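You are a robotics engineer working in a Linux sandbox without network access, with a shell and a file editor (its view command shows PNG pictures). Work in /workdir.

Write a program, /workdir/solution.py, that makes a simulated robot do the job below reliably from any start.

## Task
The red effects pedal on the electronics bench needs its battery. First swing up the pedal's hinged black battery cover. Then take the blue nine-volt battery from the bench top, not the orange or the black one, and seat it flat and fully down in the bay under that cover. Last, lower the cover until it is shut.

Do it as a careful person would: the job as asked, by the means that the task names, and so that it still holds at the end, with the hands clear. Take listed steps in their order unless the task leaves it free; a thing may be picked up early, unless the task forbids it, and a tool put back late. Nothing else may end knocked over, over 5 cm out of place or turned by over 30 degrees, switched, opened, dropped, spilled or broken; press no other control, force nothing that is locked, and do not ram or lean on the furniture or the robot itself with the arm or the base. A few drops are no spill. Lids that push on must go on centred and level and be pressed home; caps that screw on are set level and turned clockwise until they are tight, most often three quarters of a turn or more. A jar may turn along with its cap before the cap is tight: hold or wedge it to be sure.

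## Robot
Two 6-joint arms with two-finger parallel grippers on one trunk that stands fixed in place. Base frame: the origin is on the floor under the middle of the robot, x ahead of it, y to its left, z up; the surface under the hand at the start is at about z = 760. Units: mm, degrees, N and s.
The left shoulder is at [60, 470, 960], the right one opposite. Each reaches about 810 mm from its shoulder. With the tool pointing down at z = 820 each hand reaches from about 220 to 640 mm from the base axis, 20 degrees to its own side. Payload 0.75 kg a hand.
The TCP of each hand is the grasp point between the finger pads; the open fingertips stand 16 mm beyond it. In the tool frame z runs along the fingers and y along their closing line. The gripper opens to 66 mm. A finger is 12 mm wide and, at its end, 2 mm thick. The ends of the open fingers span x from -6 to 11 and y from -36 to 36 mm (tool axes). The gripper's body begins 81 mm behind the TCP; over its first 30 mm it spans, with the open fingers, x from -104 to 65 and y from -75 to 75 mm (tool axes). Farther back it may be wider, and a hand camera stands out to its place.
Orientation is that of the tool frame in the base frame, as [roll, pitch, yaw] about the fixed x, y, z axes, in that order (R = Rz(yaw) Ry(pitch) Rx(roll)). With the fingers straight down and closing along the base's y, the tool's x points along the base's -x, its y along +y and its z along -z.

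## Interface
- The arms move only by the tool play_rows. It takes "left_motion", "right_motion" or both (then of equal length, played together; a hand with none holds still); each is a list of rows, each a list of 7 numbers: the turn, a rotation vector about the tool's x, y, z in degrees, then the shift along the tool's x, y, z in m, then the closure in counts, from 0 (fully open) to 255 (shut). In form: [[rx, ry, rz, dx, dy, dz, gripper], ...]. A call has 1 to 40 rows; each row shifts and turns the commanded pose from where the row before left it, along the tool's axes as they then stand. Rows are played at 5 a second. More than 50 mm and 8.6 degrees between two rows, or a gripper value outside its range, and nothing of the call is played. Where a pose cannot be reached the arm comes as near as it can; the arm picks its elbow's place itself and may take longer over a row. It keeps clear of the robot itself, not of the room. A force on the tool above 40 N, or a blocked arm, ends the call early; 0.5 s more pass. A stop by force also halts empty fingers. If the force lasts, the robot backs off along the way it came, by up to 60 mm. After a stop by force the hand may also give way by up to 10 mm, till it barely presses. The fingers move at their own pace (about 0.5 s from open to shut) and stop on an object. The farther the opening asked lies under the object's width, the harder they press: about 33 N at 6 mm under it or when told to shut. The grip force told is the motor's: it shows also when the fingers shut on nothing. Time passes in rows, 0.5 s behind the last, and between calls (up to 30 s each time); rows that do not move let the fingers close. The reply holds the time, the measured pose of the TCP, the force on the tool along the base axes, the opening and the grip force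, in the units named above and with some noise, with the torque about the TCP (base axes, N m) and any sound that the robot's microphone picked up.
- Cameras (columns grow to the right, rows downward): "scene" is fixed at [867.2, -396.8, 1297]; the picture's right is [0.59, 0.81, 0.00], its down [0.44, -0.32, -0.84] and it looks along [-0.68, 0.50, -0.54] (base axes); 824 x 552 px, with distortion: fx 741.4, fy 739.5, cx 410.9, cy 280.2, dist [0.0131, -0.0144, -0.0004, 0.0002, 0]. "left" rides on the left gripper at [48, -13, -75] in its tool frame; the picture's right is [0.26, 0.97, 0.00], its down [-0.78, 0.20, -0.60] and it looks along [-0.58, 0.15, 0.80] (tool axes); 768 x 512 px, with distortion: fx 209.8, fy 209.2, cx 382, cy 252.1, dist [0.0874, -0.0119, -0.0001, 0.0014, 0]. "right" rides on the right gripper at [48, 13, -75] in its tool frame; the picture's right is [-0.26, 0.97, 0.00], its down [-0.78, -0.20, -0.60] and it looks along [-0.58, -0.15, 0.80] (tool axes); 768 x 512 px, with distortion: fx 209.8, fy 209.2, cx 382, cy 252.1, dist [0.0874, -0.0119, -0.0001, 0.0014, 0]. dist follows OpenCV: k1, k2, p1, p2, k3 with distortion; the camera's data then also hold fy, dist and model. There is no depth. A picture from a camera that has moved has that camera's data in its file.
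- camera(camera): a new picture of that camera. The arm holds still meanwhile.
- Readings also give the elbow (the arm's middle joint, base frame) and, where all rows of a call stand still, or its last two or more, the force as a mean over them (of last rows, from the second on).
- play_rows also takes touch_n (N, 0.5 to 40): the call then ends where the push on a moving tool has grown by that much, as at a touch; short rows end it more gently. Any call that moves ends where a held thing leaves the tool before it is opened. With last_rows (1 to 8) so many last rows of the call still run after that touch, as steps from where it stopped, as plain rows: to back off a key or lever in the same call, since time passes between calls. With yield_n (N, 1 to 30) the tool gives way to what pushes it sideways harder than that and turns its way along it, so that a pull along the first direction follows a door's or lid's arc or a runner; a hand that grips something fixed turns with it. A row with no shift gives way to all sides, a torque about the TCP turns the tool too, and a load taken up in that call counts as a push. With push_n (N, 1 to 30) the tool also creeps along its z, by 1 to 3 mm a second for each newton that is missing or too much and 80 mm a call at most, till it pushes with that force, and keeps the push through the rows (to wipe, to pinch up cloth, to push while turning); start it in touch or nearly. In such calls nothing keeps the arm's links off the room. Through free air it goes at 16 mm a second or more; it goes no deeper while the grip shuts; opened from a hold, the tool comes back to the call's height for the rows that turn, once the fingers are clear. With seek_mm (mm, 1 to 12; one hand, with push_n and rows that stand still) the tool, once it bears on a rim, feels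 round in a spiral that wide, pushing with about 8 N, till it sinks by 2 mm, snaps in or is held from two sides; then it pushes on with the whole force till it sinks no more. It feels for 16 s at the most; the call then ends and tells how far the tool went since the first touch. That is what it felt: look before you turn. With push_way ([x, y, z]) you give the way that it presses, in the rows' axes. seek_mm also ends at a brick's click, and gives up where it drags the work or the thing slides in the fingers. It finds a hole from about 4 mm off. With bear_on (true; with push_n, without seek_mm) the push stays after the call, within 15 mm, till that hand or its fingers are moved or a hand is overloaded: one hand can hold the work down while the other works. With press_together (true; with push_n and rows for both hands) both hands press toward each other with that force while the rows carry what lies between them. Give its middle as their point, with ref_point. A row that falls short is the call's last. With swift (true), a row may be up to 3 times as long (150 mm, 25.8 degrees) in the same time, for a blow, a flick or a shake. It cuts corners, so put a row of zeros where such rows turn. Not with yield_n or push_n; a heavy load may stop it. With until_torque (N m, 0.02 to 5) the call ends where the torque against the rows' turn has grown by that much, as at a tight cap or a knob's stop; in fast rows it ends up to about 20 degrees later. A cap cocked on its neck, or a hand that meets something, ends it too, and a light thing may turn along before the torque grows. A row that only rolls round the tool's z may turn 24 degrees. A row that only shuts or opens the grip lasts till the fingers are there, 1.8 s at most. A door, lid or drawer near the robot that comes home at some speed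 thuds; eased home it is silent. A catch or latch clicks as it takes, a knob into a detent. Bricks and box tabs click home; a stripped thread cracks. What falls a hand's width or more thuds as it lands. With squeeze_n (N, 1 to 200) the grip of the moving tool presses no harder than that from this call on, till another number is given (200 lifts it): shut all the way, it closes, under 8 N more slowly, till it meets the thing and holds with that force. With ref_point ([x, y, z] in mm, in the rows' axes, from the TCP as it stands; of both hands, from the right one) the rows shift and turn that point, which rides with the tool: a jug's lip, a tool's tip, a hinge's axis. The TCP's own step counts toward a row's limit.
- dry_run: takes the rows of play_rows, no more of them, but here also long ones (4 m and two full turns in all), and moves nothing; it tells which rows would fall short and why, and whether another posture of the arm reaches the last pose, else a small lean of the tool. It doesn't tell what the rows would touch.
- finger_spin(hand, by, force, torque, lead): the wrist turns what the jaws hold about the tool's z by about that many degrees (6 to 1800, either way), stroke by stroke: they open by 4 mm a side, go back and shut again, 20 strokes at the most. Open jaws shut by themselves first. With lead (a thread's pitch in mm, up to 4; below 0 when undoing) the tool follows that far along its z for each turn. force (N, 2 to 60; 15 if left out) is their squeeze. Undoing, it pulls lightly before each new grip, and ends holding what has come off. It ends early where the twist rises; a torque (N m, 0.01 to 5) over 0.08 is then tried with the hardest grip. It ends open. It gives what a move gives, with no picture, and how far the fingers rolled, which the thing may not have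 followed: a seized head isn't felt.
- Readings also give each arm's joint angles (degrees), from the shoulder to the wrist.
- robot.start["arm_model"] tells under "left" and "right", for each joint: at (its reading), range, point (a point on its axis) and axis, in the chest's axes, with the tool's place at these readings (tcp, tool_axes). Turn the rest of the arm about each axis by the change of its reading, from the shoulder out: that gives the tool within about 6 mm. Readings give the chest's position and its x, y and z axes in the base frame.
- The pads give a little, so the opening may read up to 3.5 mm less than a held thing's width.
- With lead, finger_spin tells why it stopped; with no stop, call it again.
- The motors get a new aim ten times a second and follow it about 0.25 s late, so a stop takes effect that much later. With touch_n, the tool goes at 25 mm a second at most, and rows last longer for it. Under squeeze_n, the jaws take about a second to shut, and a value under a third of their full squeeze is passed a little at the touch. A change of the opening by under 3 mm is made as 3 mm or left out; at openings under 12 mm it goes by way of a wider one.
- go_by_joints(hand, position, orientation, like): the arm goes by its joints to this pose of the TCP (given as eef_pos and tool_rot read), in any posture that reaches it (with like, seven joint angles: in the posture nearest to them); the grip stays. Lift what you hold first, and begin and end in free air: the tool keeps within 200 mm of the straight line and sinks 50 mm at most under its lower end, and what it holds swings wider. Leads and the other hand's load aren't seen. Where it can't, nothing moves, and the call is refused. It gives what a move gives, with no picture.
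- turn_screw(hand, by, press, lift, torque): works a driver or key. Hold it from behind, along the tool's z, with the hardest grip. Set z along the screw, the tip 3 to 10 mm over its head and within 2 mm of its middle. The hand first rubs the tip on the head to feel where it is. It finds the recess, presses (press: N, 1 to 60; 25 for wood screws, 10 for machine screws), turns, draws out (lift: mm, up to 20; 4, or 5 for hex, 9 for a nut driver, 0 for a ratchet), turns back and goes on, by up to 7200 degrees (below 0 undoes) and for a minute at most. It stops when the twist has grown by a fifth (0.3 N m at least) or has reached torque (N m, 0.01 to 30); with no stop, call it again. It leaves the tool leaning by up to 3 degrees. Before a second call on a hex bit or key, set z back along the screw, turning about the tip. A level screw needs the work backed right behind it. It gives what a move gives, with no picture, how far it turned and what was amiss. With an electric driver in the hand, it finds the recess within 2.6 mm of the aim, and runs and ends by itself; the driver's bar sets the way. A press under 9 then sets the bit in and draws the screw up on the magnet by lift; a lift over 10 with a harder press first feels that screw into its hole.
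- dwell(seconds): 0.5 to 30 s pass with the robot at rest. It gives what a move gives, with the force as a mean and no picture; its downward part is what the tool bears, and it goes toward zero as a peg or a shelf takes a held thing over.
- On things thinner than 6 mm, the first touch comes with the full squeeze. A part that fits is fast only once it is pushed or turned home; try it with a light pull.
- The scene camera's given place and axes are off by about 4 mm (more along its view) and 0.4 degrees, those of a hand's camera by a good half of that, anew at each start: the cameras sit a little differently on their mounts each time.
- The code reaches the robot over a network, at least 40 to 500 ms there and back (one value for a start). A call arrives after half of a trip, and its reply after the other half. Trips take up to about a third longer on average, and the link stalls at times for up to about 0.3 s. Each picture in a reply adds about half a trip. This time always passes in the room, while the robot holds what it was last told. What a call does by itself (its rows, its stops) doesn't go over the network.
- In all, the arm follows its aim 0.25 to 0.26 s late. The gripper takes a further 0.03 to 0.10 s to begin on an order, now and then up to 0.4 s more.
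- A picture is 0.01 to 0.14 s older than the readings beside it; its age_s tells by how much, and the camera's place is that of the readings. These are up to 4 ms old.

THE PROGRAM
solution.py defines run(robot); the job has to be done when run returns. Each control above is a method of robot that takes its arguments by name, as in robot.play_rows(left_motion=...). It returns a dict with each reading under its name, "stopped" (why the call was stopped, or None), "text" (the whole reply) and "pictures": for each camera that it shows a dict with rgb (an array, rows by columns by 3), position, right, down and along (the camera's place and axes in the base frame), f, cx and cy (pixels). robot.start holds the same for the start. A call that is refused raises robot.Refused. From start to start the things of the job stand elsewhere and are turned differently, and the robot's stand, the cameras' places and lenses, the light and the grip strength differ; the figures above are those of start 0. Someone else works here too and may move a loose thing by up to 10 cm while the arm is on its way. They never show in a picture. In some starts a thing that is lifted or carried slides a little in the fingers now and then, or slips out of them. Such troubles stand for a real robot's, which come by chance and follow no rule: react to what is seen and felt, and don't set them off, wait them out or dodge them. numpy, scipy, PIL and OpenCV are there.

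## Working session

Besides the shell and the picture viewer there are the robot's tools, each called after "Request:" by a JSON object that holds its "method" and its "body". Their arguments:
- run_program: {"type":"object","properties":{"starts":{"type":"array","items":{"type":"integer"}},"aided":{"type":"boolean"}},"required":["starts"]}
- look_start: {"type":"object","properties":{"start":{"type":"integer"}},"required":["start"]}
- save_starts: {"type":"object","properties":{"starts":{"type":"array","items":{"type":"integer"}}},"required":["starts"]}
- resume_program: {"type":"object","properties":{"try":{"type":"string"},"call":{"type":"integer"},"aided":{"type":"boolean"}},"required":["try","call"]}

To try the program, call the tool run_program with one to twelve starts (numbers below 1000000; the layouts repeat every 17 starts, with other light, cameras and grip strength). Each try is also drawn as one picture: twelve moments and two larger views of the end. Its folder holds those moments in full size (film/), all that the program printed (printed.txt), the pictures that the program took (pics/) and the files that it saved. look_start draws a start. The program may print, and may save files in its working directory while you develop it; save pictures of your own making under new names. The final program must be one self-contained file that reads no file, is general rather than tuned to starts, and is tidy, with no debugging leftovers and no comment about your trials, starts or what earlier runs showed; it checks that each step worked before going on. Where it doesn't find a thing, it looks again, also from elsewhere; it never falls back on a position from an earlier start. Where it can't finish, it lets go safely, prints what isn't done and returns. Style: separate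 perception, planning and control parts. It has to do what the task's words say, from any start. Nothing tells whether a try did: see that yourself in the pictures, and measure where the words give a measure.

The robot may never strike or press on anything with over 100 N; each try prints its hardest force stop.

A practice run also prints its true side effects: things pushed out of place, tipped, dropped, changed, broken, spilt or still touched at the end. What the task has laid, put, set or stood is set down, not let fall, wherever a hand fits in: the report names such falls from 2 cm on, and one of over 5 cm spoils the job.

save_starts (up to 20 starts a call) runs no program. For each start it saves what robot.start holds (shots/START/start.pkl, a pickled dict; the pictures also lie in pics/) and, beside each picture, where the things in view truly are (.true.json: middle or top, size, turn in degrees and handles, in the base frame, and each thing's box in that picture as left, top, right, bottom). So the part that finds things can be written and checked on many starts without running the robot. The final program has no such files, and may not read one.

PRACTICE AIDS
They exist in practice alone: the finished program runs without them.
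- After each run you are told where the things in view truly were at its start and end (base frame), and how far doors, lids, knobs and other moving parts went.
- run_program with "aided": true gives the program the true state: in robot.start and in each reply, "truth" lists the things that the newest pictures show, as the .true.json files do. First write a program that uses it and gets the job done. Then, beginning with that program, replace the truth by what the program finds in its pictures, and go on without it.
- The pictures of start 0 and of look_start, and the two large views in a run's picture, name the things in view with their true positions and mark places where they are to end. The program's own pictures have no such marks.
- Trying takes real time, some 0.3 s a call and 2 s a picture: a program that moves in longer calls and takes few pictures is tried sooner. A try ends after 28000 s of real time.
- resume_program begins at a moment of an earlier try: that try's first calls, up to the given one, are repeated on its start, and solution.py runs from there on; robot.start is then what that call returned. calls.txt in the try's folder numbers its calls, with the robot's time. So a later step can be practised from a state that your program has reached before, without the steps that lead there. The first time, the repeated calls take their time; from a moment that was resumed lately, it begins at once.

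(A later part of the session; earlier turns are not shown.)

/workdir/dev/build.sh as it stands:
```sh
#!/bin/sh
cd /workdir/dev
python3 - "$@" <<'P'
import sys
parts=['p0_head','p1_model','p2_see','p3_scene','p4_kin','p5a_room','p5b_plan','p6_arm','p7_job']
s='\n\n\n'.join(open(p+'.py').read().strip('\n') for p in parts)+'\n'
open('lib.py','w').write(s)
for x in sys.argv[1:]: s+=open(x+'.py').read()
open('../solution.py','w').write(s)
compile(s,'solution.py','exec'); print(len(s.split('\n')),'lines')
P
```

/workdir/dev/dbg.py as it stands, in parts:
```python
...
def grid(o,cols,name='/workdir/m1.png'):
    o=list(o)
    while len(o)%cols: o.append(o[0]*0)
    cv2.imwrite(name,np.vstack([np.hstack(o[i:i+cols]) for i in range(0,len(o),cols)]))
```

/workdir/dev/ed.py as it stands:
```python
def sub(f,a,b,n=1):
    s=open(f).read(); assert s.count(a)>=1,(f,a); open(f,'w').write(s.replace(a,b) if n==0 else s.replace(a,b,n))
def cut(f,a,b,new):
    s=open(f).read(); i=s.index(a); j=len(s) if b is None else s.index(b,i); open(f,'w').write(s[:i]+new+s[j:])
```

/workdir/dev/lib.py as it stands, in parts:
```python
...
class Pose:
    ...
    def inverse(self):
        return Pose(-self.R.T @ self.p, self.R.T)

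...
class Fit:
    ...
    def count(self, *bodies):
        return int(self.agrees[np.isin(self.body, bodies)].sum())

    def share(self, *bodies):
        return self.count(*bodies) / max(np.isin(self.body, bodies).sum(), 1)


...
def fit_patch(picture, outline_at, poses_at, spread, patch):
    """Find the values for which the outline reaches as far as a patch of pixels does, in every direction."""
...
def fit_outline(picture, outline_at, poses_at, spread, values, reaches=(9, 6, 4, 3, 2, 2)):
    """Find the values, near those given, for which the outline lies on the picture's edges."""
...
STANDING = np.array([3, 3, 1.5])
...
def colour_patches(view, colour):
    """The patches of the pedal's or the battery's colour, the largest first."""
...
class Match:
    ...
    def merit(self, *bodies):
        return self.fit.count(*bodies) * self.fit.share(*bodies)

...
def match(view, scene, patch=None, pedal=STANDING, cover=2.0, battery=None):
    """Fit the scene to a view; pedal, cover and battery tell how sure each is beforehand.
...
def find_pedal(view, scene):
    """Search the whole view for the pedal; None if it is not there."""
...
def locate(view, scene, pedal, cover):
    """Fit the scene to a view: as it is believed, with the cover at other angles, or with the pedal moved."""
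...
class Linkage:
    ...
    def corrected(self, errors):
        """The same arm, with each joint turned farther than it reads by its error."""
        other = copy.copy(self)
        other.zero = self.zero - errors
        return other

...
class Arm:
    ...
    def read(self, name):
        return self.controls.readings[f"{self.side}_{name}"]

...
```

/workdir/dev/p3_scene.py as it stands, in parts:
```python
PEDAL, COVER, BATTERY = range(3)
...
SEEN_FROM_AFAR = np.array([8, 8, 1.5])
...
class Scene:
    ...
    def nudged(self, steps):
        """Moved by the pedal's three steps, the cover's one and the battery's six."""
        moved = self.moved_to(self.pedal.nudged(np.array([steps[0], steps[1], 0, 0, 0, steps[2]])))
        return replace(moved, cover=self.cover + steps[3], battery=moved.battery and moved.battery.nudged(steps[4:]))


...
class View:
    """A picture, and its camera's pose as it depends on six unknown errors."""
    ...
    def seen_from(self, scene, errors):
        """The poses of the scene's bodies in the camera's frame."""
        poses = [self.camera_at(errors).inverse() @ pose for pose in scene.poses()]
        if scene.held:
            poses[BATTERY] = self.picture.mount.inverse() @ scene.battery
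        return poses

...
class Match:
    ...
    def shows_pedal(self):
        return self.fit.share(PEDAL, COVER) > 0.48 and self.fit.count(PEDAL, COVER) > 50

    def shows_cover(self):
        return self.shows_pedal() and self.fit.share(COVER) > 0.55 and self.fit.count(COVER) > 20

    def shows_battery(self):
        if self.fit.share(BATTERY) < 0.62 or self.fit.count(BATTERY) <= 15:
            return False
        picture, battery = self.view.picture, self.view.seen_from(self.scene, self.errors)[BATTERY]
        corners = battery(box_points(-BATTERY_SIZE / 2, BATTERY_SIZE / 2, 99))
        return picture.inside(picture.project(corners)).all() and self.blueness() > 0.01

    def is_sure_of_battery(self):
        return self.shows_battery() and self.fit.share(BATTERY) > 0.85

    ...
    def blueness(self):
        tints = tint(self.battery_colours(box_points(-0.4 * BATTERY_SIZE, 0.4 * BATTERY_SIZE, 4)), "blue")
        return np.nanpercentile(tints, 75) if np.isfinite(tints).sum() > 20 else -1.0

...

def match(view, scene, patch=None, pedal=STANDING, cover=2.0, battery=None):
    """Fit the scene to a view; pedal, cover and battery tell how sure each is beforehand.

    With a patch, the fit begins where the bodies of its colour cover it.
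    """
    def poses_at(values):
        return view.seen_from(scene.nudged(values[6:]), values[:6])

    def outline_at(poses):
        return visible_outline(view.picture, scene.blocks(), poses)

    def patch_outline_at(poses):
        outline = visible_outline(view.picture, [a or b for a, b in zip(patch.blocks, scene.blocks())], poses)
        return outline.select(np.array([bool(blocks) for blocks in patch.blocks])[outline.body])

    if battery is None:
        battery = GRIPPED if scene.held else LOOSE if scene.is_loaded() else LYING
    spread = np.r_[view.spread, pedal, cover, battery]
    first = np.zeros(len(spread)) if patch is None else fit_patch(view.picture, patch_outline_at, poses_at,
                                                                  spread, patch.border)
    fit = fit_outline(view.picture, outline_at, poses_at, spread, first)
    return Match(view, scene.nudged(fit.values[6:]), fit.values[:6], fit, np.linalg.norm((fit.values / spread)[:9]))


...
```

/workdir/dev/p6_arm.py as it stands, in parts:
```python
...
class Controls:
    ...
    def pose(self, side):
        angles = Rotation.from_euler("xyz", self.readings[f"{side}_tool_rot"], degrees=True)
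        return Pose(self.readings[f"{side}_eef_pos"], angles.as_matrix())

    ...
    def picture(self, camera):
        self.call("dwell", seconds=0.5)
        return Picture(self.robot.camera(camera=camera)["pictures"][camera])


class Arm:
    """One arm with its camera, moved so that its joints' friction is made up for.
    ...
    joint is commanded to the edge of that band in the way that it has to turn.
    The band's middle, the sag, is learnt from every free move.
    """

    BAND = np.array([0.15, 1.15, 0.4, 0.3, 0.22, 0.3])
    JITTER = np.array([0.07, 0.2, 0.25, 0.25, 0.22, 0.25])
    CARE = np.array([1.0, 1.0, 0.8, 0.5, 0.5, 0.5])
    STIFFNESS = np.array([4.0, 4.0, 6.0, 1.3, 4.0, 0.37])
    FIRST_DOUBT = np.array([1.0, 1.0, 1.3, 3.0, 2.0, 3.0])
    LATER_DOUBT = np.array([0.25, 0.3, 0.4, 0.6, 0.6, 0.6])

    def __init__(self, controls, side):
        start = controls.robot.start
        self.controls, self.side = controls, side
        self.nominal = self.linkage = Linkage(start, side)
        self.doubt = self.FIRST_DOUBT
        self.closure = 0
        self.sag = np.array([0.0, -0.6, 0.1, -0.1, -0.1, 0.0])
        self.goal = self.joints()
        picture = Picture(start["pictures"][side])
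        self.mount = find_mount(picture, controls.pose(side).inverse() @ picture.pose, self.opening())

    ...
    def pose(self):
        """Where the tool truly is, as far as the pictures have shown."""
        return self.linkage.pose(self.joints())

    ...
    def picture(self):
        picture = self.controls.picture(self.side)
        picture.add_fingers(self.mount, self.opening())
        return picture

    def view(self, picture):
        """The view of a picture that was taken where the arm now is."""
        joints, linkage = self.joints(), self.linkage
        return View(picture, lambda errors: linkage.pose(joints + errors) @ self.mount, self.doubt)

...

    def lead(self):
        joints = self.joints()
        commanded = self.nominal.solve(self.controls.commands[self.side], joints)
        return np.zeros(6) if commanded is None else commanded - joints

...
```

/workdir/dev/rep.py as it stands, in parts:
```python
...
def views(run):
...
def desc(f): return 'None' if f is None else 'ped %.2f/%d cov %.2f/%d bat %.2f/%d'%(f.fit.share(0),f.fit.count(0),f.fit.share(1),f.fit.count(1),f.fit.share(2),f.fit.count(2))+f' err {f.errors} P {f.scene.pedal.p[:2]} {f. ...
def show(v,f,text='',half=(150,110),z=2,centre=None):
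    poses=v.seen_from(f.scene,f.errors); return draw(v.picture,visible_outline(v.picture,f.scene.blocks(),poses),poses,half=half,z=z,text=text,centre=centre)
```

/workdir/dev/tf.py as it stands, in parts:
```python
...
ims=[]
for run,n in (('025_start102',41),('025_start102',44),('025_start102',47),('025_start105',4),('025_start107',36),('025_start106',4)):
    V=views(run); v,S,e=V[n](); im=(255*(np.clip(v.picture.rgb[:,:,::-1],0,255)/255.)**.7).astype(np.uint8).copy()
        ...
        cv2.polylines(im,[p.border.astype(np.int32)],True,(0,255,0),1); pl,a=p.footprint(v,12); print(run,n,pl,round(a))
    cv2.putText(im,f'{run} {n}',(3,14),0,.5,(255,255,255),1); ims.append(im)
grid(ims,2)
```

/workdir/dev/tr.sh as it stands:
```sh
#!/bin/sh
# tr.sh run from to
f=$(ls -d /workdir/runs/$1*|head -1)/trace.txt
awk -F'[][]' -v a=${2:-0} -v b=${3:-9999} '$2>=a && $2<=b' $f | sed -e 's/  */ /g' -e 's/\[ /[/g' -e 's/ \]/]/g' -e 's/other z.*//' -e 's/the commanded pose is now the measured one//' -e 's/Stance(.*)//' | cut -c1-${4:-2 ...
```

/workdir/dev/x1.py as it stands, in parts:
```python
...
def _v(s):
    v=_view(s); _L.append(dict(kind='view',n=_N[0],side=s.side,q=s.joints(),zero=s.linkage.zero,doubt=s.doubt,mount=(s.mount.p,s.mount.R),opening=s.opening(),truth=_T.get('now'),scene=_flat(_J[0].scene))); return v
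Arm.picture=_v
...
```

```bash
cd /workdir/dev; ./build.sh x1; ./tr.sh 028_start117 73 92 200; cat > tg.py <<'E'
exec(open('rep.py').read())
ims=[]
for run,n in (('028_start117',77),('028_start117',42),('025_start102',75)):
    V=views(run); v,S,e=V[n](); print(run,n,'S',S.pedal.p,S.cover)
    f0=match(v,S,None,STANDING,2.); print(' plain',desc(f0))
    for patch in colour_patches(v,'red')[:1]:
        print(' patch',desc(match(v,S,patch,STANDING,2.)))
        for a in (10,45,85): print(' ',a,desc(match(v,replace(S,cover=a),patch,STANDING,20.)))
    print(' find',desc(find_pedal(v,S)))
    f=locate(v,S,STANDING,2.); print(' locate',desc(f))
    for g in (f0,f): ims.append(show(v,g,f'{run} {n}',half=(384,256),z=1,centre=(384,256)))
grid(ims,2)
E
OMP_NUM_THREADS=1 python3 tg.py
```

```text
1771 lines
[73] LOOK r ped 0.93/202 cov 0.88/97 bat 1.00/40 err [0.2 -0.1 -0.1 -0.3 -0.2 -0.4] P [565.9 -99.9] 0.3 cover 94.6 B [-43.7 1. 26.7] -88 1 || P [570.0, -99.0] 2.0 0 cover 93.9 B [-43. 0.5 26.] -88 0
[73] == shut_cover t 167.9
[75] go r 40 at [573.5 -180.3 162.3] miss [-0.1 -0.6 -2.1 -0.8 0.2 -0.3] 
[77] LOOK r ped 0.86/137 cov 0.60/28 bat 1.00/49 err [0. -0.1 -0.2 -0.6 -0.8 -0.7] P [555.6 -85.3] 1.8 cover -22.8 B [-42.8 -1.1 30.9] -87 6 || P [570.0, -99.0] 2.0 0 cover 93.9 B [-43. 0.5 26.] -88 0
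[78] grip r 0 0.0
[79] go r 11 at [573.5 -116.3 110.4] miss [-1.2 -0.6 0.4 0. 0.4 0.2] 
[80] go r 28 at [484. -101.5 75.3] miss [-1. -0.9 -0.8 -0.2 -0.1 0.] touch
[81] go r 7 at [484.1 -99.6 68.5] miss [-2.7 -2.2 -6.8 -0.7 0.6 0.1] touch
[82] push r [-0. -0. -6.] at [483.8 -99.4 68.6] F [-10.9, -4.4, 1.4] lead [0. -0.1 0.2 -0. -0.3 0.] q2 39.5 open 0.0
[83] push r [-0. -0. -11.] at [484.8 -99.7 68.5] F [-11.2, -6.3, 4.8] lead [0.1 0.1 0.5 0.5 -0.1 -0.7] q2 39.6 open 0.0
[84] !! play_rows None ['heard: click']
[84] push r [-0. -0. -17.] at [484.4 -100. 65.2] F [1.9, 0.6, 2.6] lead [0. 0.1 0.3 -0.4 -0. 0.] q2 40.0 open 0.0
[86] go r 3 at [484.5 -99.6 104.5] miss [-0.1 -0. 0.9 -0.2 0.3 -0.2] 
[88] go r 42 at [421.5 -90.3 127.] miss [-0.8 0.7 -2. -0.3 0.5 0.3] 
[89] grip r 66 65.9
[91] LOOK r ped 0.99/167 cov 1.00/92 bat 0.00/0 err [0.5 0.1 0.3 0.5 -0.4 -0.2] P [563.4 -88.1] 2.4 cover -0.1 B [-42.8 -1.1 30.9] -87 6 || P [570.0, -99.0] 2.0 0 cover -0.0 B [-43. 0.5 26.] -88 0
[92] go r 14 at [298.7 -269.2 244.2] miss [1.3 -0.8 -4.2 -1. 0.8 -0.1] 
028_start117 77 S [565.9 -99.9 760. ] 94.62015079178232
 plain ped 0.09/20 cov 0.19/15 bat 0.14/4 err [ 0.1 -0.2 -0.3  0.4 -0.2 -0.1] P [ 565.8 -101.5] 0.6 cover 96.9 sur 1.5
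 patch ped 0.65/150 cov 0.65/46 bat 0.70/28 err [-0.5 -0.2 -0.4 -1.2 -1.3 -0.7] P [564.2 -93. ] 1.5 cover 96.6 sur 4.7
  10 ped 0.88/141 cov 0.57/26 bat 1.00/28 err [-0.6 -0.2 -0.4 -1.3 -1.2 -0.5] P [563.6 -93. ] 1.3 cover -23.1 sur 4.7
  45 ped 0.29/55 cov 0.16/9 bat 0.30/11 err [-0.2 -0.3 -0.8  0.3 -1.3 -0.2] P [ 561.1 -100.2] 0.6 cover 91.9 sur 3.6
  85 ped 0.29/54 cov 0.29/20 bat 0.33/13 err [-0.2 -0.3 -0.8  0.3 -1.3 -0.1] P [ 561.3 -100. ] 1.0 cover 97.3 sur 3.6
 find ped 0.68/156 cov 0.80/57 bat 0.69/29 err [ 0.  -0.  -0.3 -0.6 -1.  -1. ] P [557.2 -85.3] 1.8 cover 97.2 sur 3.5
 locate ped 0.86/137 cov 0.60/28 bat 1.00/49 err [ 0.  -0.1 -0.2 -0.6 -0.8 -0.7] P [555.6 -85.3] 1.8 cover -22.8 sur 4.9
028_start117 42 S [ 565.4 -103.7  760. ] 94.05670602638773
 plain ped 0.22/38 cov 0.00/0 bat 0.25/16 err [ 0.   0.  -0.   0.1 -0.1  0. ] P [ 564.4 -104.9] 1.9 cover 94.1 sur 0.9
 patch ped 0.28/43 cov 0.00/0 bat 0.52/33 err [-0.   0.2 -0.2 -0.3 -0.8 -0.3] P [ 561.6 -108. ] 2.6 cover 94.1 sur 2.8
  10 ped 0.18/19 cov 0.30/3 bat 0.11/7 err [ 0.3 -0.1 -0.6  0.4 -1.3 -0.4] P [ 563.1 -111.7] 2.2 cover 9.3 sur 4.1
  45 ped 0.30/39 cov 0.20/2 bat 0.39/25 err [ 0.3  0.2 -0.4  0.2 -1.3 -0.6] P [ 560.8 -112.3] 2.5 cover 78.3 sur 4.5
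  85 ped 0.27/42 cov 0.18/2 bat 0.52/33 err [-0.   0.2 -0.2 -0.3 -0.8 -0.3] P [ 561.7 -108.1] 2.6 cover 79.1 sur 2.8
 find None
 locate ped 0.30/39 cov 0.20/2 bat 0.39/25 err [ 0.3  0.2 -0.4  0.2 -1.3 -0.6] P [ 560.8 -112.3] 2.5 cover 78.3 sur 4.5
025_start102 75 S [554.6 -62.6 760. ] 95.16673387227024
 plain ped 0.07/12 cov 0.00/0 bat 0.36/23 err [-0.1  0.   0.  -0.1 -0.  -0.1] P [552.9 -63.6] -0.1 cover 95.2 sur 0.9
 patch ped 0.08/8 cov 0.00/0 bat 0.20/13 err [ 0.2 -0.  -0.3  0.4 -0.6 -0.2] P [554.7 -67.4] -0.2 cover 95.2 sur 2.3
  10 ped 0.01/1 cov 0.50/1 bat 0.19/12 err [ 0.  -0.1 -0.1  0.  -0.2  0. ] P [554.8 -62.6] -0.8 cover 10.8 sur 0.5
  45 ped 0.06/7 cov 0.00/0 bat 0.19/12 err [ 0.1 -0.  -0.2  0.2 -0.4 -0.1] P [554.4 -65.1] -0.5 cover 45.0 sur 1.3
  85 ped 0.10/11 cov 0.00/0 bat 0.12/8 err [ 0.2 -0.2 -0.5  0.4 -0.8 -0.1] P [554.8 -66.3] -0.2 cover 85.0 sur 2.5
 find None
 locate ped 0.10/11 cov 0.00/0 bat 0.12/8 err [ 0.2 -0.2 -0.5  0.4 -0.8 -0.1] P [554.8 -66.3] -0.2 cover 85.0 sur 2.5
```

View /workdir/m1.png

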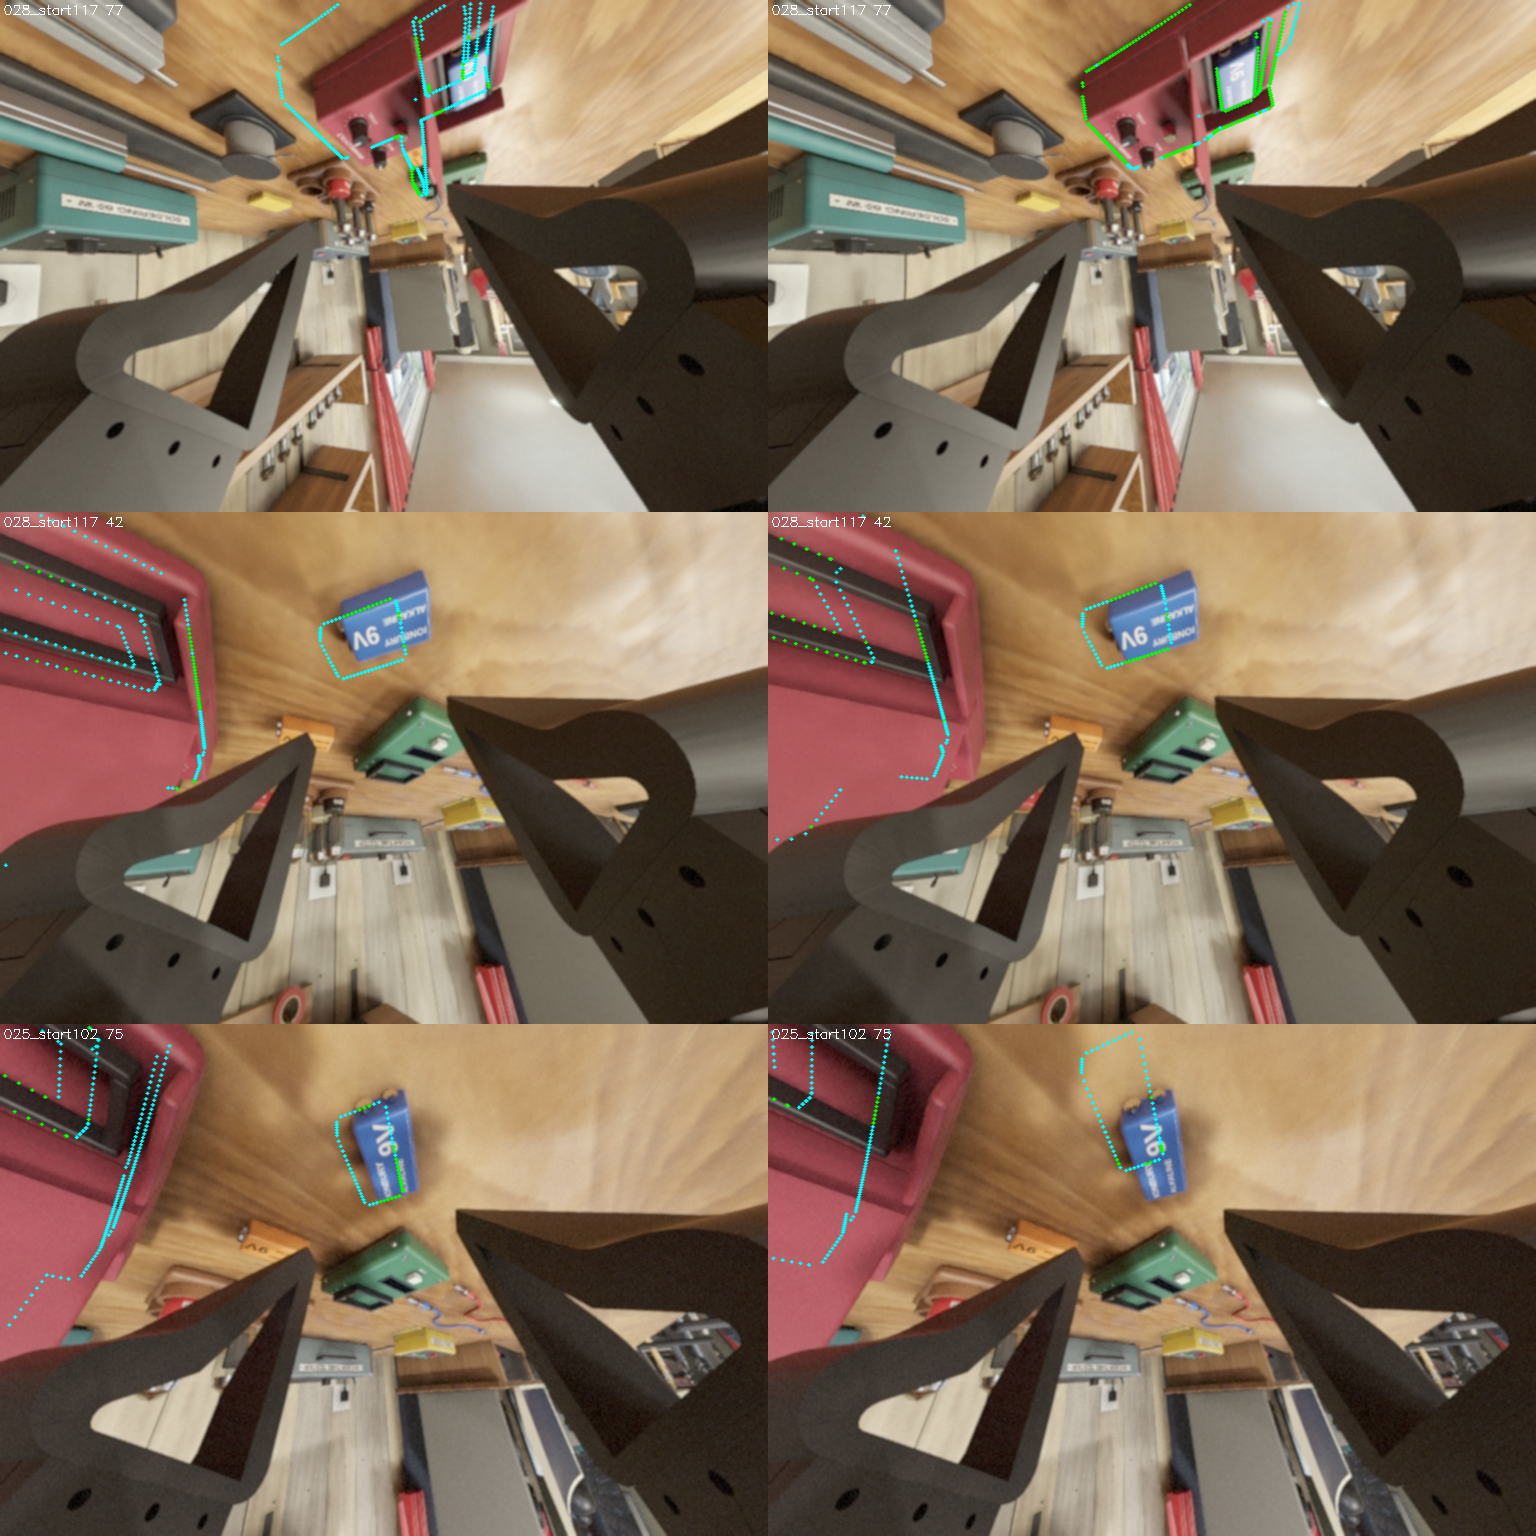

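```bash
cd /workdir/dev; python3 - <<'E'
from ed import *
sub('p6_arm.py','''        self.doubt = self.FIRST_DOUBT
''','''        self.corrected_at = np.full(6, np.inf)
''')
cut('p6_arm.py','    def view(self, picture):','    def lead(self):','''    def doubt(self):
        """How large the joints' errors may be: the larger the farther the arm has gone since it was corrected."""
        change = np.abs(self.joints() - self.corrected_at).max()
        return np.minimum(self.LEAST_DOUBT * (1 + change / 30), self.MOST_DOUBT)

    def view(self, picture):
        """The view of a picture that was taken where the arm now is."""
        joints, linkage = self.joints(), self.linkage
        return View(picture, lambda errors: linkage.pose(joints + errors) @ self.mount, self.doubt())

    def correct(self, errors):
        """Take in the joints' errors that a picture has shown."""
        self.linkage, self.corrected_at = self.linkage.corrected(errors), self.joints()

''')
sub('p6_arm.py','FIRST_DOUBT =','MOST_DOUBT =');sub('p6_arm.py','LATER_DOUBT =','LEAST_DOUBT =')
sub('x1.py','doubt=s.doubt,','doubt=s.doubt(),')
sub('p3_scene.py','''        return replace(moved, cover=self.cover + steps[3], battery=moved.battery and moved.battery.nudged(steps[4:]))
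''','''        return replace(moved, cover=np.clip(self.cover + steps[3], -3, 103),
                       battery=moved.battery and moved.battery.nudged(steps[4:]))
''')
cut('p3_scene.py','    def shows_battery(self):','    def is_sure_of_battery','''    def shows_battery(self):
        return self.fit.share(BATTERY) > 0.62 and self.fit.count(BATTERY) > 26 and self.blueness() > 0.01

''')
E
./build.sh x1; cat > tj.py <<'E'
exec(open('rep.py').read())
def one(run):
    V=views(run); out=[]; last={}
    for n in sorted(V):
        v,S,e=V[n](); ch=np.abs(e['q']-last.get(e['side'],np.inf)).max(); first=not last; last[e['side']]=e['q']
        C=[t['now'] for t in e['truth'] or [] if t['name']=='overdrive battery cover']
        r=dict(run=run,n=n,ch=ch,true=C[0] if C else np.nan,belief=S.cover,held=S.held)
        for nm,k in (('old',1e9),('30',30),('15',15)):
            d=np.minimum(Arm.LEAST_DOUBT*(1+ch/k),Arm.MOST_DOUBT)
            if nm!='old' and (ch<12 or not np.isfinite(ch)): r[nm]=r['old']; continue
            t=time.time(); f=locate(View(v.picture,v.camera_at,d),S,SEEN_FROM_AFAR if first else STANDING,5. if 5<S.cover<95 and e['opening']>60 and abs(S.cover-round(S.cover))<1e-6 else 2.)
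            cam=f.view.seen_from(f.scene,f.errors)[0].inverse()@v.picture.mount.inverse()
            r[nm]=dict(sh=f.fit.share(0,1),cnt=f.fit.count(0,1),ped=f.shows_pedal(),cov=f.shows_cover(),cover=f.scene.cover,dp=np.linalg.norm(f.scene.pedal.p-S.pedal.p),sur=f.surprise,t=time.time()-t,tool=cam.p,R=cam.R,bs=f.fit.share(2))
        out.append(r)
    return out
if __name__=='__main__':
    runs=[os.path.basename(d) for d in sorted(glob.glob('/workdir/runs/02[58]_*'))]
    from multiprocessing import Pool
    with Pool(2) as P: R=sum(P.map(one,runs,1),[])
    pickle.dump(R,open('tj.pkl','wb'))
E
export OMP_NUM_THREADS=1; time timeout 3000 python3 tj.py
```

```text
1773 lines
Still running in the background as job /tmp/bash_jobs.1000/663ad4caf1b9 (pid 7618).
```

```bash
cd /workdir/dev; cat > tk.py <<'E'
import pickle,numpy as np
np.set_printoptions(precision=2,suppress=True,linewidth=200)
R=pickle.load(open('tj.pkl','rb')); print(len(R))
R=[r for r in R if np.isfinite(r['ch']) and r['ch']>=12]; print(len(R))
for k in ('old','30','15'):
    P=[r[k] for r in R]; ce=np.array([abs(r[k]['cover']-r['true']) for r in R if r[k]['cov'] and np.isfinite(r['true'])])
    print(k,'ped',sum(p['ped'] for p in P),'cov',sum(p['cov'] for p in P),'share',np.percentile([p['sh'] for p in P],[5,10,25,50]),'dp',np.percentile([p['dp'] for p in P if p['ped']],[50,90,99,100]),'cover err',np.percentile(ce,[50,90,99,100]),'sur',np.percentile([p['sur'] for p in P if p['ped']],[50,90,99]),'t',np.mean([p['t'] for p in P]).round(2))
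for r in R:
    ps=[r[k] for k in ('old','30','15')]
    if max(np.linalg.norm(a['tool']-b['tool']) for a in ps for b in ps)>3 and any(p['ped'] for p in ps) or len({p['ped'] for p in ps})>1 or any(p['cov'] and abs(p['cover']-r['true'])>4 for p in ps):
        print(r['run'][4:],r['n'],'ch %.0f'%r['ch'],'true',r['true'],'H'*r['held'],' | '.join('%.2f/%d c%.0f%s %s'%(p['sh'],p['cnt'],p['cover'],'!'*p['cov'],p['tool'].round()) for p in ps))
E
python3 tk.py
```

```text
481
295
old ped 277 cov 255 share [0.45 0.65 0.74 0.85] dp [ 1.17  3.55 16.74 23.29] cover err [0.47 1.23 1.83 3.24] sur [0.92 1.98 4.32] t 1.32
30 ped 279 cov 254 share [0.54 0.65 0.76 0.85] dp [ 0.72  1.92  4.75 21.7 ] cover err [ 0.41  1.15  1.6  92.75] sur [0.65 1.43 2.91] t 1.24
15 ped 278 cov 256 share [0.54 0.66 0.76 0.85] dp [ 0.67  1.79  3.6  21.7 ] cover err [ 0.43  1.14  1.61 92.75] sur [0.62 1.4  2.91] t 1.26Traceback (most recent call last):
  File "/workdir/dev/tk.py", line 11, in <module>
    print(r['run'][4:],r['n'],'ch %.0f'%r['ch'],'true',r['true'],'H'*r['held'],' | '.join('%.2f/%d c%.0f%s %s'%(p['sh'],p['cnt'],p['cover'],'!'*p['cov'],p['tool'].round()) for p in ps))
                                                                               ~~~~~~~~~~^^^^^^^^^^^^^^^^^^^^^^^^^^^^^^^^^^^^^^^^^^^^^^^^^^^^^^^^^^^^^^^^^^^^^^^^^^^^^^^^^^^^^^^^^^^^^^^
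  File "/workdir/dev/tk.py", line 11, in <genexpr>
    print(r['run'][4:],r['n'],'ch %.0f'%r['ch'],'true',r['true'],'H'*r['held'],' | '.join('%.2f/%d c%.0f%s %s'%(p['sh'],p['cnt'],p['cover'],'!'*p['cov'],p['tool'].round()) for p in ps))
                                                                                                                                            ~~~^~~~~~~~~
TypeError: can't multiply sequence by non-int of type 'numpy.bool'
```

```bash
cd /workdir/dev; sed -i "s/'!'\*p\['cov'\]/'!'*int(p['cov'])/" tk.py; python3 tk.py | tail -n +6
```

```text
start102 75 ch 92 true 95.1  0.09/10 c85 [-101.  126.   92.] | 0.56/113 c45 [-96. 110.  82.] | 0.32/46 c10 [-95. 110.  81.]
start105 101 ch 148 true 94.2  0.70/212 c96! [ 10. -96. 158.] | 0.78/237 c94! [  7. -99. 157.] | 0.78/237 c94! [  7. -99. 157.]
start108 42 ch 87 true 95.2  0.55/133 c96 [-120.   84.   84.] | 0.81/196 c80 [-120.   81.   83.] | 0.84/202 c94 [-120.   81.   83.]
start114 41 ch 185 true 79.1  0.57/145 c80! [ -7. -80. 137.] | 0.76/191 c79! [-12. -82. 135.] | 0.76/191 c79! [-12. -82. 135.]
start114 60 ch 38 true 93.5  0.90/62 c94 [-145.  153.   87.] | 0.90/61 c94 [-142.  152.   85.] | 0.94/63 c10 [-139.  151.   79.]
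start115 113 ch 154 true 94.4  0.81/262 c93! [  0. -90. 143.] | 0.82/269 c94! [  2. -89. 145.] | 0.82/269 c94! [  2. -89. 145.]
start117 42 ch 69 true 93.9  0.29/41 c78 [-90. 138.  91.] | 0.81/158 c45 [-90. 115.  88.] | 0.82/161 c65 [-90. 114.  88.]
start117 77 ch 159 true 93.9  0.72/220 c97! [ 17. -97. 163.] | 0.58/113 c1! [   7. -102.  182.] | 0.58/113 c1! [   7. -102.  182.]
start118 138 ch 154 true 96.1  0.57/182 c95! [  4. -90. 148.] | 0.56/182 c99 [   5. -102.  157.] | 0.56/182 c99 [   5. -102.  157.]
```

```bash
cd /workdir/dev; cat > tg.py <<'E'
exec(open('rep.py').read())
def one(a):
    run,n=a; V=views(run); v,S,e=V[n](); v=View(v.picture,v.camera_at,Arm.MOST_DOUBT); o=[f'{run} {n}']
    f0=match(v,S,None,STANDING,2.); o.append(' plain '+desc(f0))
    for patch in colour_patches(v,'red')[:1]:
        fp=match(v,S,patch,STANDING,2.); o.append(' patch '+desc(fp))
    rng=np.random.default_rng(0); c=[]
    for k in range(25):
        e0=rng.normal(size=6)*Arm.MOST_DOUBT*.6
        v2=View(v.picture,lambda er,e0=e0:v.camera_at(er+e0),v.spread); c.append(match(v2,S,None,STANDING,2.))
    c.sort(key=lambda f:-f.merit(0,1))
    for f in c[:3]: o.append('  rnd '+desc(f)+str((f.view.seen_from(f.scene,f.errors)[0].inverse()@v.picture.mount.inverse()).p))
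    return '\n'.join(o),[show(g.view,g,f'{run} {n}',half=(230,130),z=1.6,centre=(400,120)) for g in (fp,c[0])]
from multiprocessing import Pool
with Pool(2) as P: R=P.map(one,(('028_start117',77),('028_start118',138),('028_start114',41),('025_start105',101)))
for o,_ in R: print(o)
grid(sum((i for _,i in R),[]),2)
E
OMP_NUM_THREADS=1 python3 tg.py
```

```text
028_start117 77
 plain ped 0.17/35 cov 0.14/11 bat 0.31/10 err [-0.2 -1.4 -0.3 -0.4  0.2 -2.5] P [567.9 -98.9] 1.6 cover 97.6 sur 2.0
 patch ped 0.39/93 cov 0.02/1 bat 0.40/21 err [-1.2  0.5 -0.2  0.  -1.9  0.5] P [565.  -99.4] 0.1 cover 93.9 sur 1.6
  rnd ped 0.77/186 cov 0.72/50 bat 0.98/48 err [-0.9 -0.7  0.6 -0.4 -0.1 -2.7] P [568.2 -98.1] 2.1 cover 95.2 sur 2.2[ 12.3 -98.4 163. ]
  rnd ped 0.77/186 cov 0.71/49 bat 0.96/46 err [-0.5 -0.3  0.7  0.4 -0.9 -4.2] P [568.4 -98.6] 2.3 cover 95.4 sur 2.3[ 12.8 -98.3 163.1]
  rnd ped 0.77/186 cov 0.70/48 bat 0.98/47 err [-0.8 -0.4  0.8  2.3 -0.  -3.9] P [568.5 -98. ] 2.1 cover 95.4 sur 2.5[ 12.7 -98.  163.3]
028_start118 138
 plain ped 0.60/144 cov 0.45/38 bat 0.96/48 err [-1.1 -0.8  0.3 -1.6  1.7  1.3] P [575.4 -53.6] 1.1 cover 99.1 sur 1.8
 patch ped 0.17/32 cov 0.11/9 bat 0.43/19 err [ 0.1  1.   0.8  2.4 -1.7  4.1] P [574.5 -55.9] 2.2 cover 98.0 sur 2.4
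  rnd ped 0.74/179 cov 0.82/65 bat 0.96/51 err [ 0.6  0.4 -0.4 -0.4 -0.5  2.3] P [573.1 -56.5] 0.0 cover 95.5 sur 1.4[  5.  -87.4 149.2]
  rnd ped 0.73/170 cov 0.80/64 bat 0.63/37 err [-0.  -0.  -0.5  0.7  0.4  1. ] P [573.5 -55.5] -0.3 cover 95.7 sur 1.0[  5.1 -86.9 149.6]
  rnd ped 0.72/163 cov 0.81/64 bat 0.72/31 err [-0.2  0.2  0.3 -0.   1.   2. ] P [574.2 -55.1] 0.3 cover 95.7 sur 1.0[  5.2 -87.2 149.3]
028_start114 41
 plain ped 0.12/21 cov 0.14/12 bat 0.16/10 err [ 0.2 -0.5 -0.3 -1.6 -0.1 -1. ] P [ 565.3 -106.6] 0.5 cover 77.1 sur 0.9
 patch ped 0.54/105 cov 0.52/35 bat 0.62/26 err [-1.2 -0.7  0.4  0.2 -2.  -1.5] P [ 567.1 -103.4] 1.3 cover 79.1 sur 2.2
  rnd ped 0.75/144 cov 0.78/45 bat 1.00/54 err [-0.7  0.1  0.9  2.   0.2 -5.8] P [ 565.8 -103.8] 2.7 cover 79.0 sur 2.8[-11.  -83.  134.7]
  rnd ped 0.75/144 cov 0.76/45 bat 1.00/54 err [-1.1 -0.2  0.8  1.8  1.  -4.7] P [ 565.4 -103.5] 2.4 cover 78.8 sur 2.6[-11.4 -83.  134.8]
  rnd ped 0.75/144 cov 0.76/45 bat 0.59/26 err [-0.7 -0.4  0.6  0.9 -0.3 -8.5] P [ 567.5 -102.3] 1.8 cover 79.0 sur 3.5[-11.3 -82.7 134.9]
025_start105 101
 plain ped 0.41/100 cov 0.34/24 bat 0.50/26 err [-1.1 -1.9 -0.8 -4.3  2.8  2.1] P [566.1  -4.3] -1.0 cover 92.2 sur 3.2
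 patch ped 0.50/110 cov 0.11/8 bat 0.61/25 err [-0.9 -0.3  0.  -0.5 -0.6  0.7] P [566.4  -4.8] 0.3 cover 92.0 sur 1.2
  rnd ped 0.75/171 cov 0.87/65 bat 0.96/49 err [-0.1 -0.3  0.8  0.9 -0.1 -4.1] P [569.  -4.] 1.8 cover 94.9 sur 2.4[  8.4 -99.  156.7]
  rnd ped 0.75/170 cov 0.85/64 bat 0.98/50 err [-0.5 -0.8  0.4 -1.2  0.1 -6.6] P [569.   -3.3] 1.3 cover 94.9 sur 3.0[  8.4 -99.  156.8]
  rnd ped 0.75/171 cov 0.84/63 bat 0.96/49 err [-0.6 -0.7  0.7  0.1  0.6 -2.7] P [568.8  -3.6] 1.5 cover 94.8 sur 2.2[  8.1 -99.1 156.6]
```

View /workdir/m1.png

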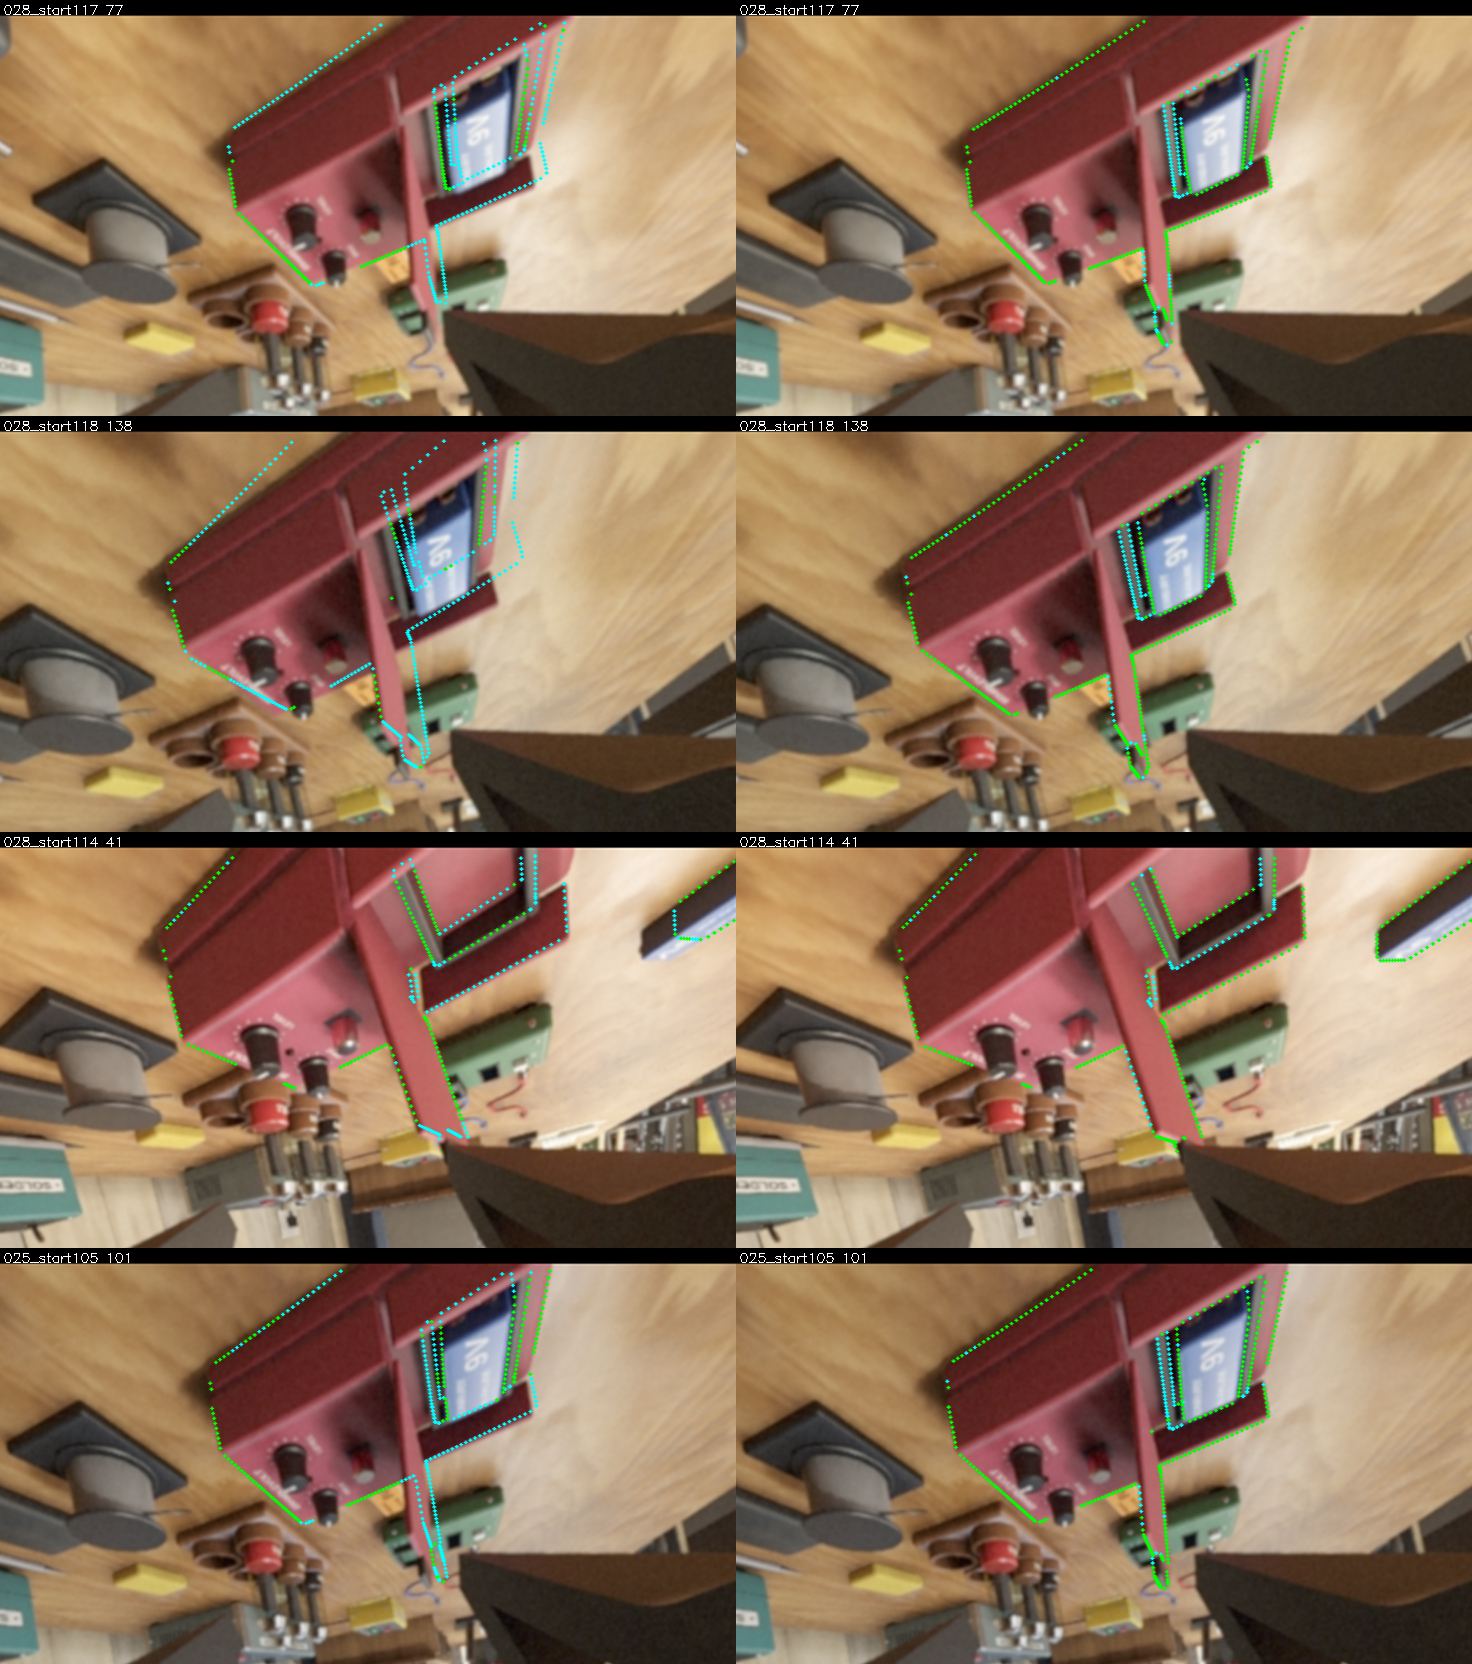

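```bash
cd /workdir/dev; python3 - <<'E'
from ed import *
cut('p3_scene.py','def match(view, scene','    def poses_at(values):','''def match(view, scene, patch=None, pedal=STANDING, cover=2.0, battery=None, begin=None):
    """Fit the scene to a view; pedal, cover and battery tell how sure each is beforehand.

    The fit begins at the given values, or with a patch where the bodies of its colour cover it.
    """
''')
sub('p3_scene.py','''    first = np.zeros(len(spread)) if patch is None else fit_patch(view.picture, patch_outline_at, poses_at,
                                                                  spread, patch.border)
    fit = fit_outline(view.picture, outline_at, poses_at, spread, first)
''','''    if patch:
        begin = fit_patch(view.picture, patch_outline_at, poses_at, spread, patch.border)
    fit = fit_outline(view.picture, outline_at, poses_at, spread, 0 * spread if begin is None else begin)
''')
E
./build.sh x1; cat > tg.py <<'E'
exec(open('rep.py').read())
def one(a):
    run,n=a; V=views(run); v,S,e=V[n](); v=View(v.picture,v.camera_at,Arm.MOST_DOUBT); o=[]
    f0=match(v,S,None,STANDING,2.); fp=match(v,S,colour_patches(v,'red')[0],STANDING,2.)
    rng=np.random.default_rng(0); res={}
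    for sg in (.3,.6):
        res[sg]=[match(v,S,begin=np.r_[rng.normal(size=6)*v.spread*sg,np.zeros(10)]).merit(0,1) for k in range(24)]
    top=max(max(x) for x in res.values()); climbs={}
    for sg in (.15,.3):
        climbs[sg]=[]
        for rep in range(3):
            b=max(f0,fp,key=lambda f:f.merit(0,1))
            for k in range(20):
                if b.merit(0,1)>.93*top: break
                g=match(v,S,begin=np.r_[b.errors+rng.normal(size=6)*v.spread*sg,b.fit.values[6:9],np.zeros(7)]); b=max(b,g,key=lambda f:f.merit(0,1))
            climbs[sg].append(k)
    return f'{run} {n} top {top:.0f} plain {f0.merit(0,1):.0f} patch {fp.merit(0,1):.0f} '+str({k:int(np.sum(np.array(x)>.93*top)) for k,x in res.items()})+str(climbs)
from multiprocessing import Pool
with Pool(2) as P:
    for o in P.imap(one,(('028_start117',77),('028_start118',138),('028_start114',41),('025_start105',101),('025_start102',75),('028_start117',42),('025_start108',42),('028_start115',113))): print(o)
E
time OMP_NUM_THREADS=1 python3 tg.py
```

```text
1773 lines
028_start117 77 top 176 plain 7 patch 31 {0.3: 1, 0.6: 4}{0.15: [2, 1, 1], 0.3: [3, 1, 1]}
028_start118 138 top 186 plain 101 patch 6 {0.3: 12, 0.6: 3}{0.15: [1, 4, 1], 0.3: [1, 1, 1]}
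028_start114 41 top 142 plain 4 patch 75 {0.3: 1, 0.6: 2}{0.15: [1, 1, 2], 0.3: [1, 3, 4]}
025_start105 101 top 219 plain 49 patch 47 {0.3: 2, 0.6: 1}{0.15: [19, 19, 19], 0.3: [4, 19, 19]}
025_start102 75 top 29 plain 1 patch 3 {0.3: 0, 0.6: 2}{0.15: [3, 5, 5], 0.3: [5, 8, 4]}
028_start117 42 top 157 plain 13 patch 44 {0.3: 5, 0.6: 1}{0.15: [19, 3, 1], 0.3: [11, 5, 18]}
025_start108 42 top 172 plain 70 patch 2 {0.3: 14, 0.6: 5}{0.15: [1, 1, 1], 0.3: [1, 2, 1]}
028_start115 113 top 221 plain 37 patch 219 {0.3: 5, 0.6: 3}{0.15: [0, 0, 0], 0.3: [0, 0, 0]}
real	1m1.166s
user	1m57.482s
sys	0m0.151s
```

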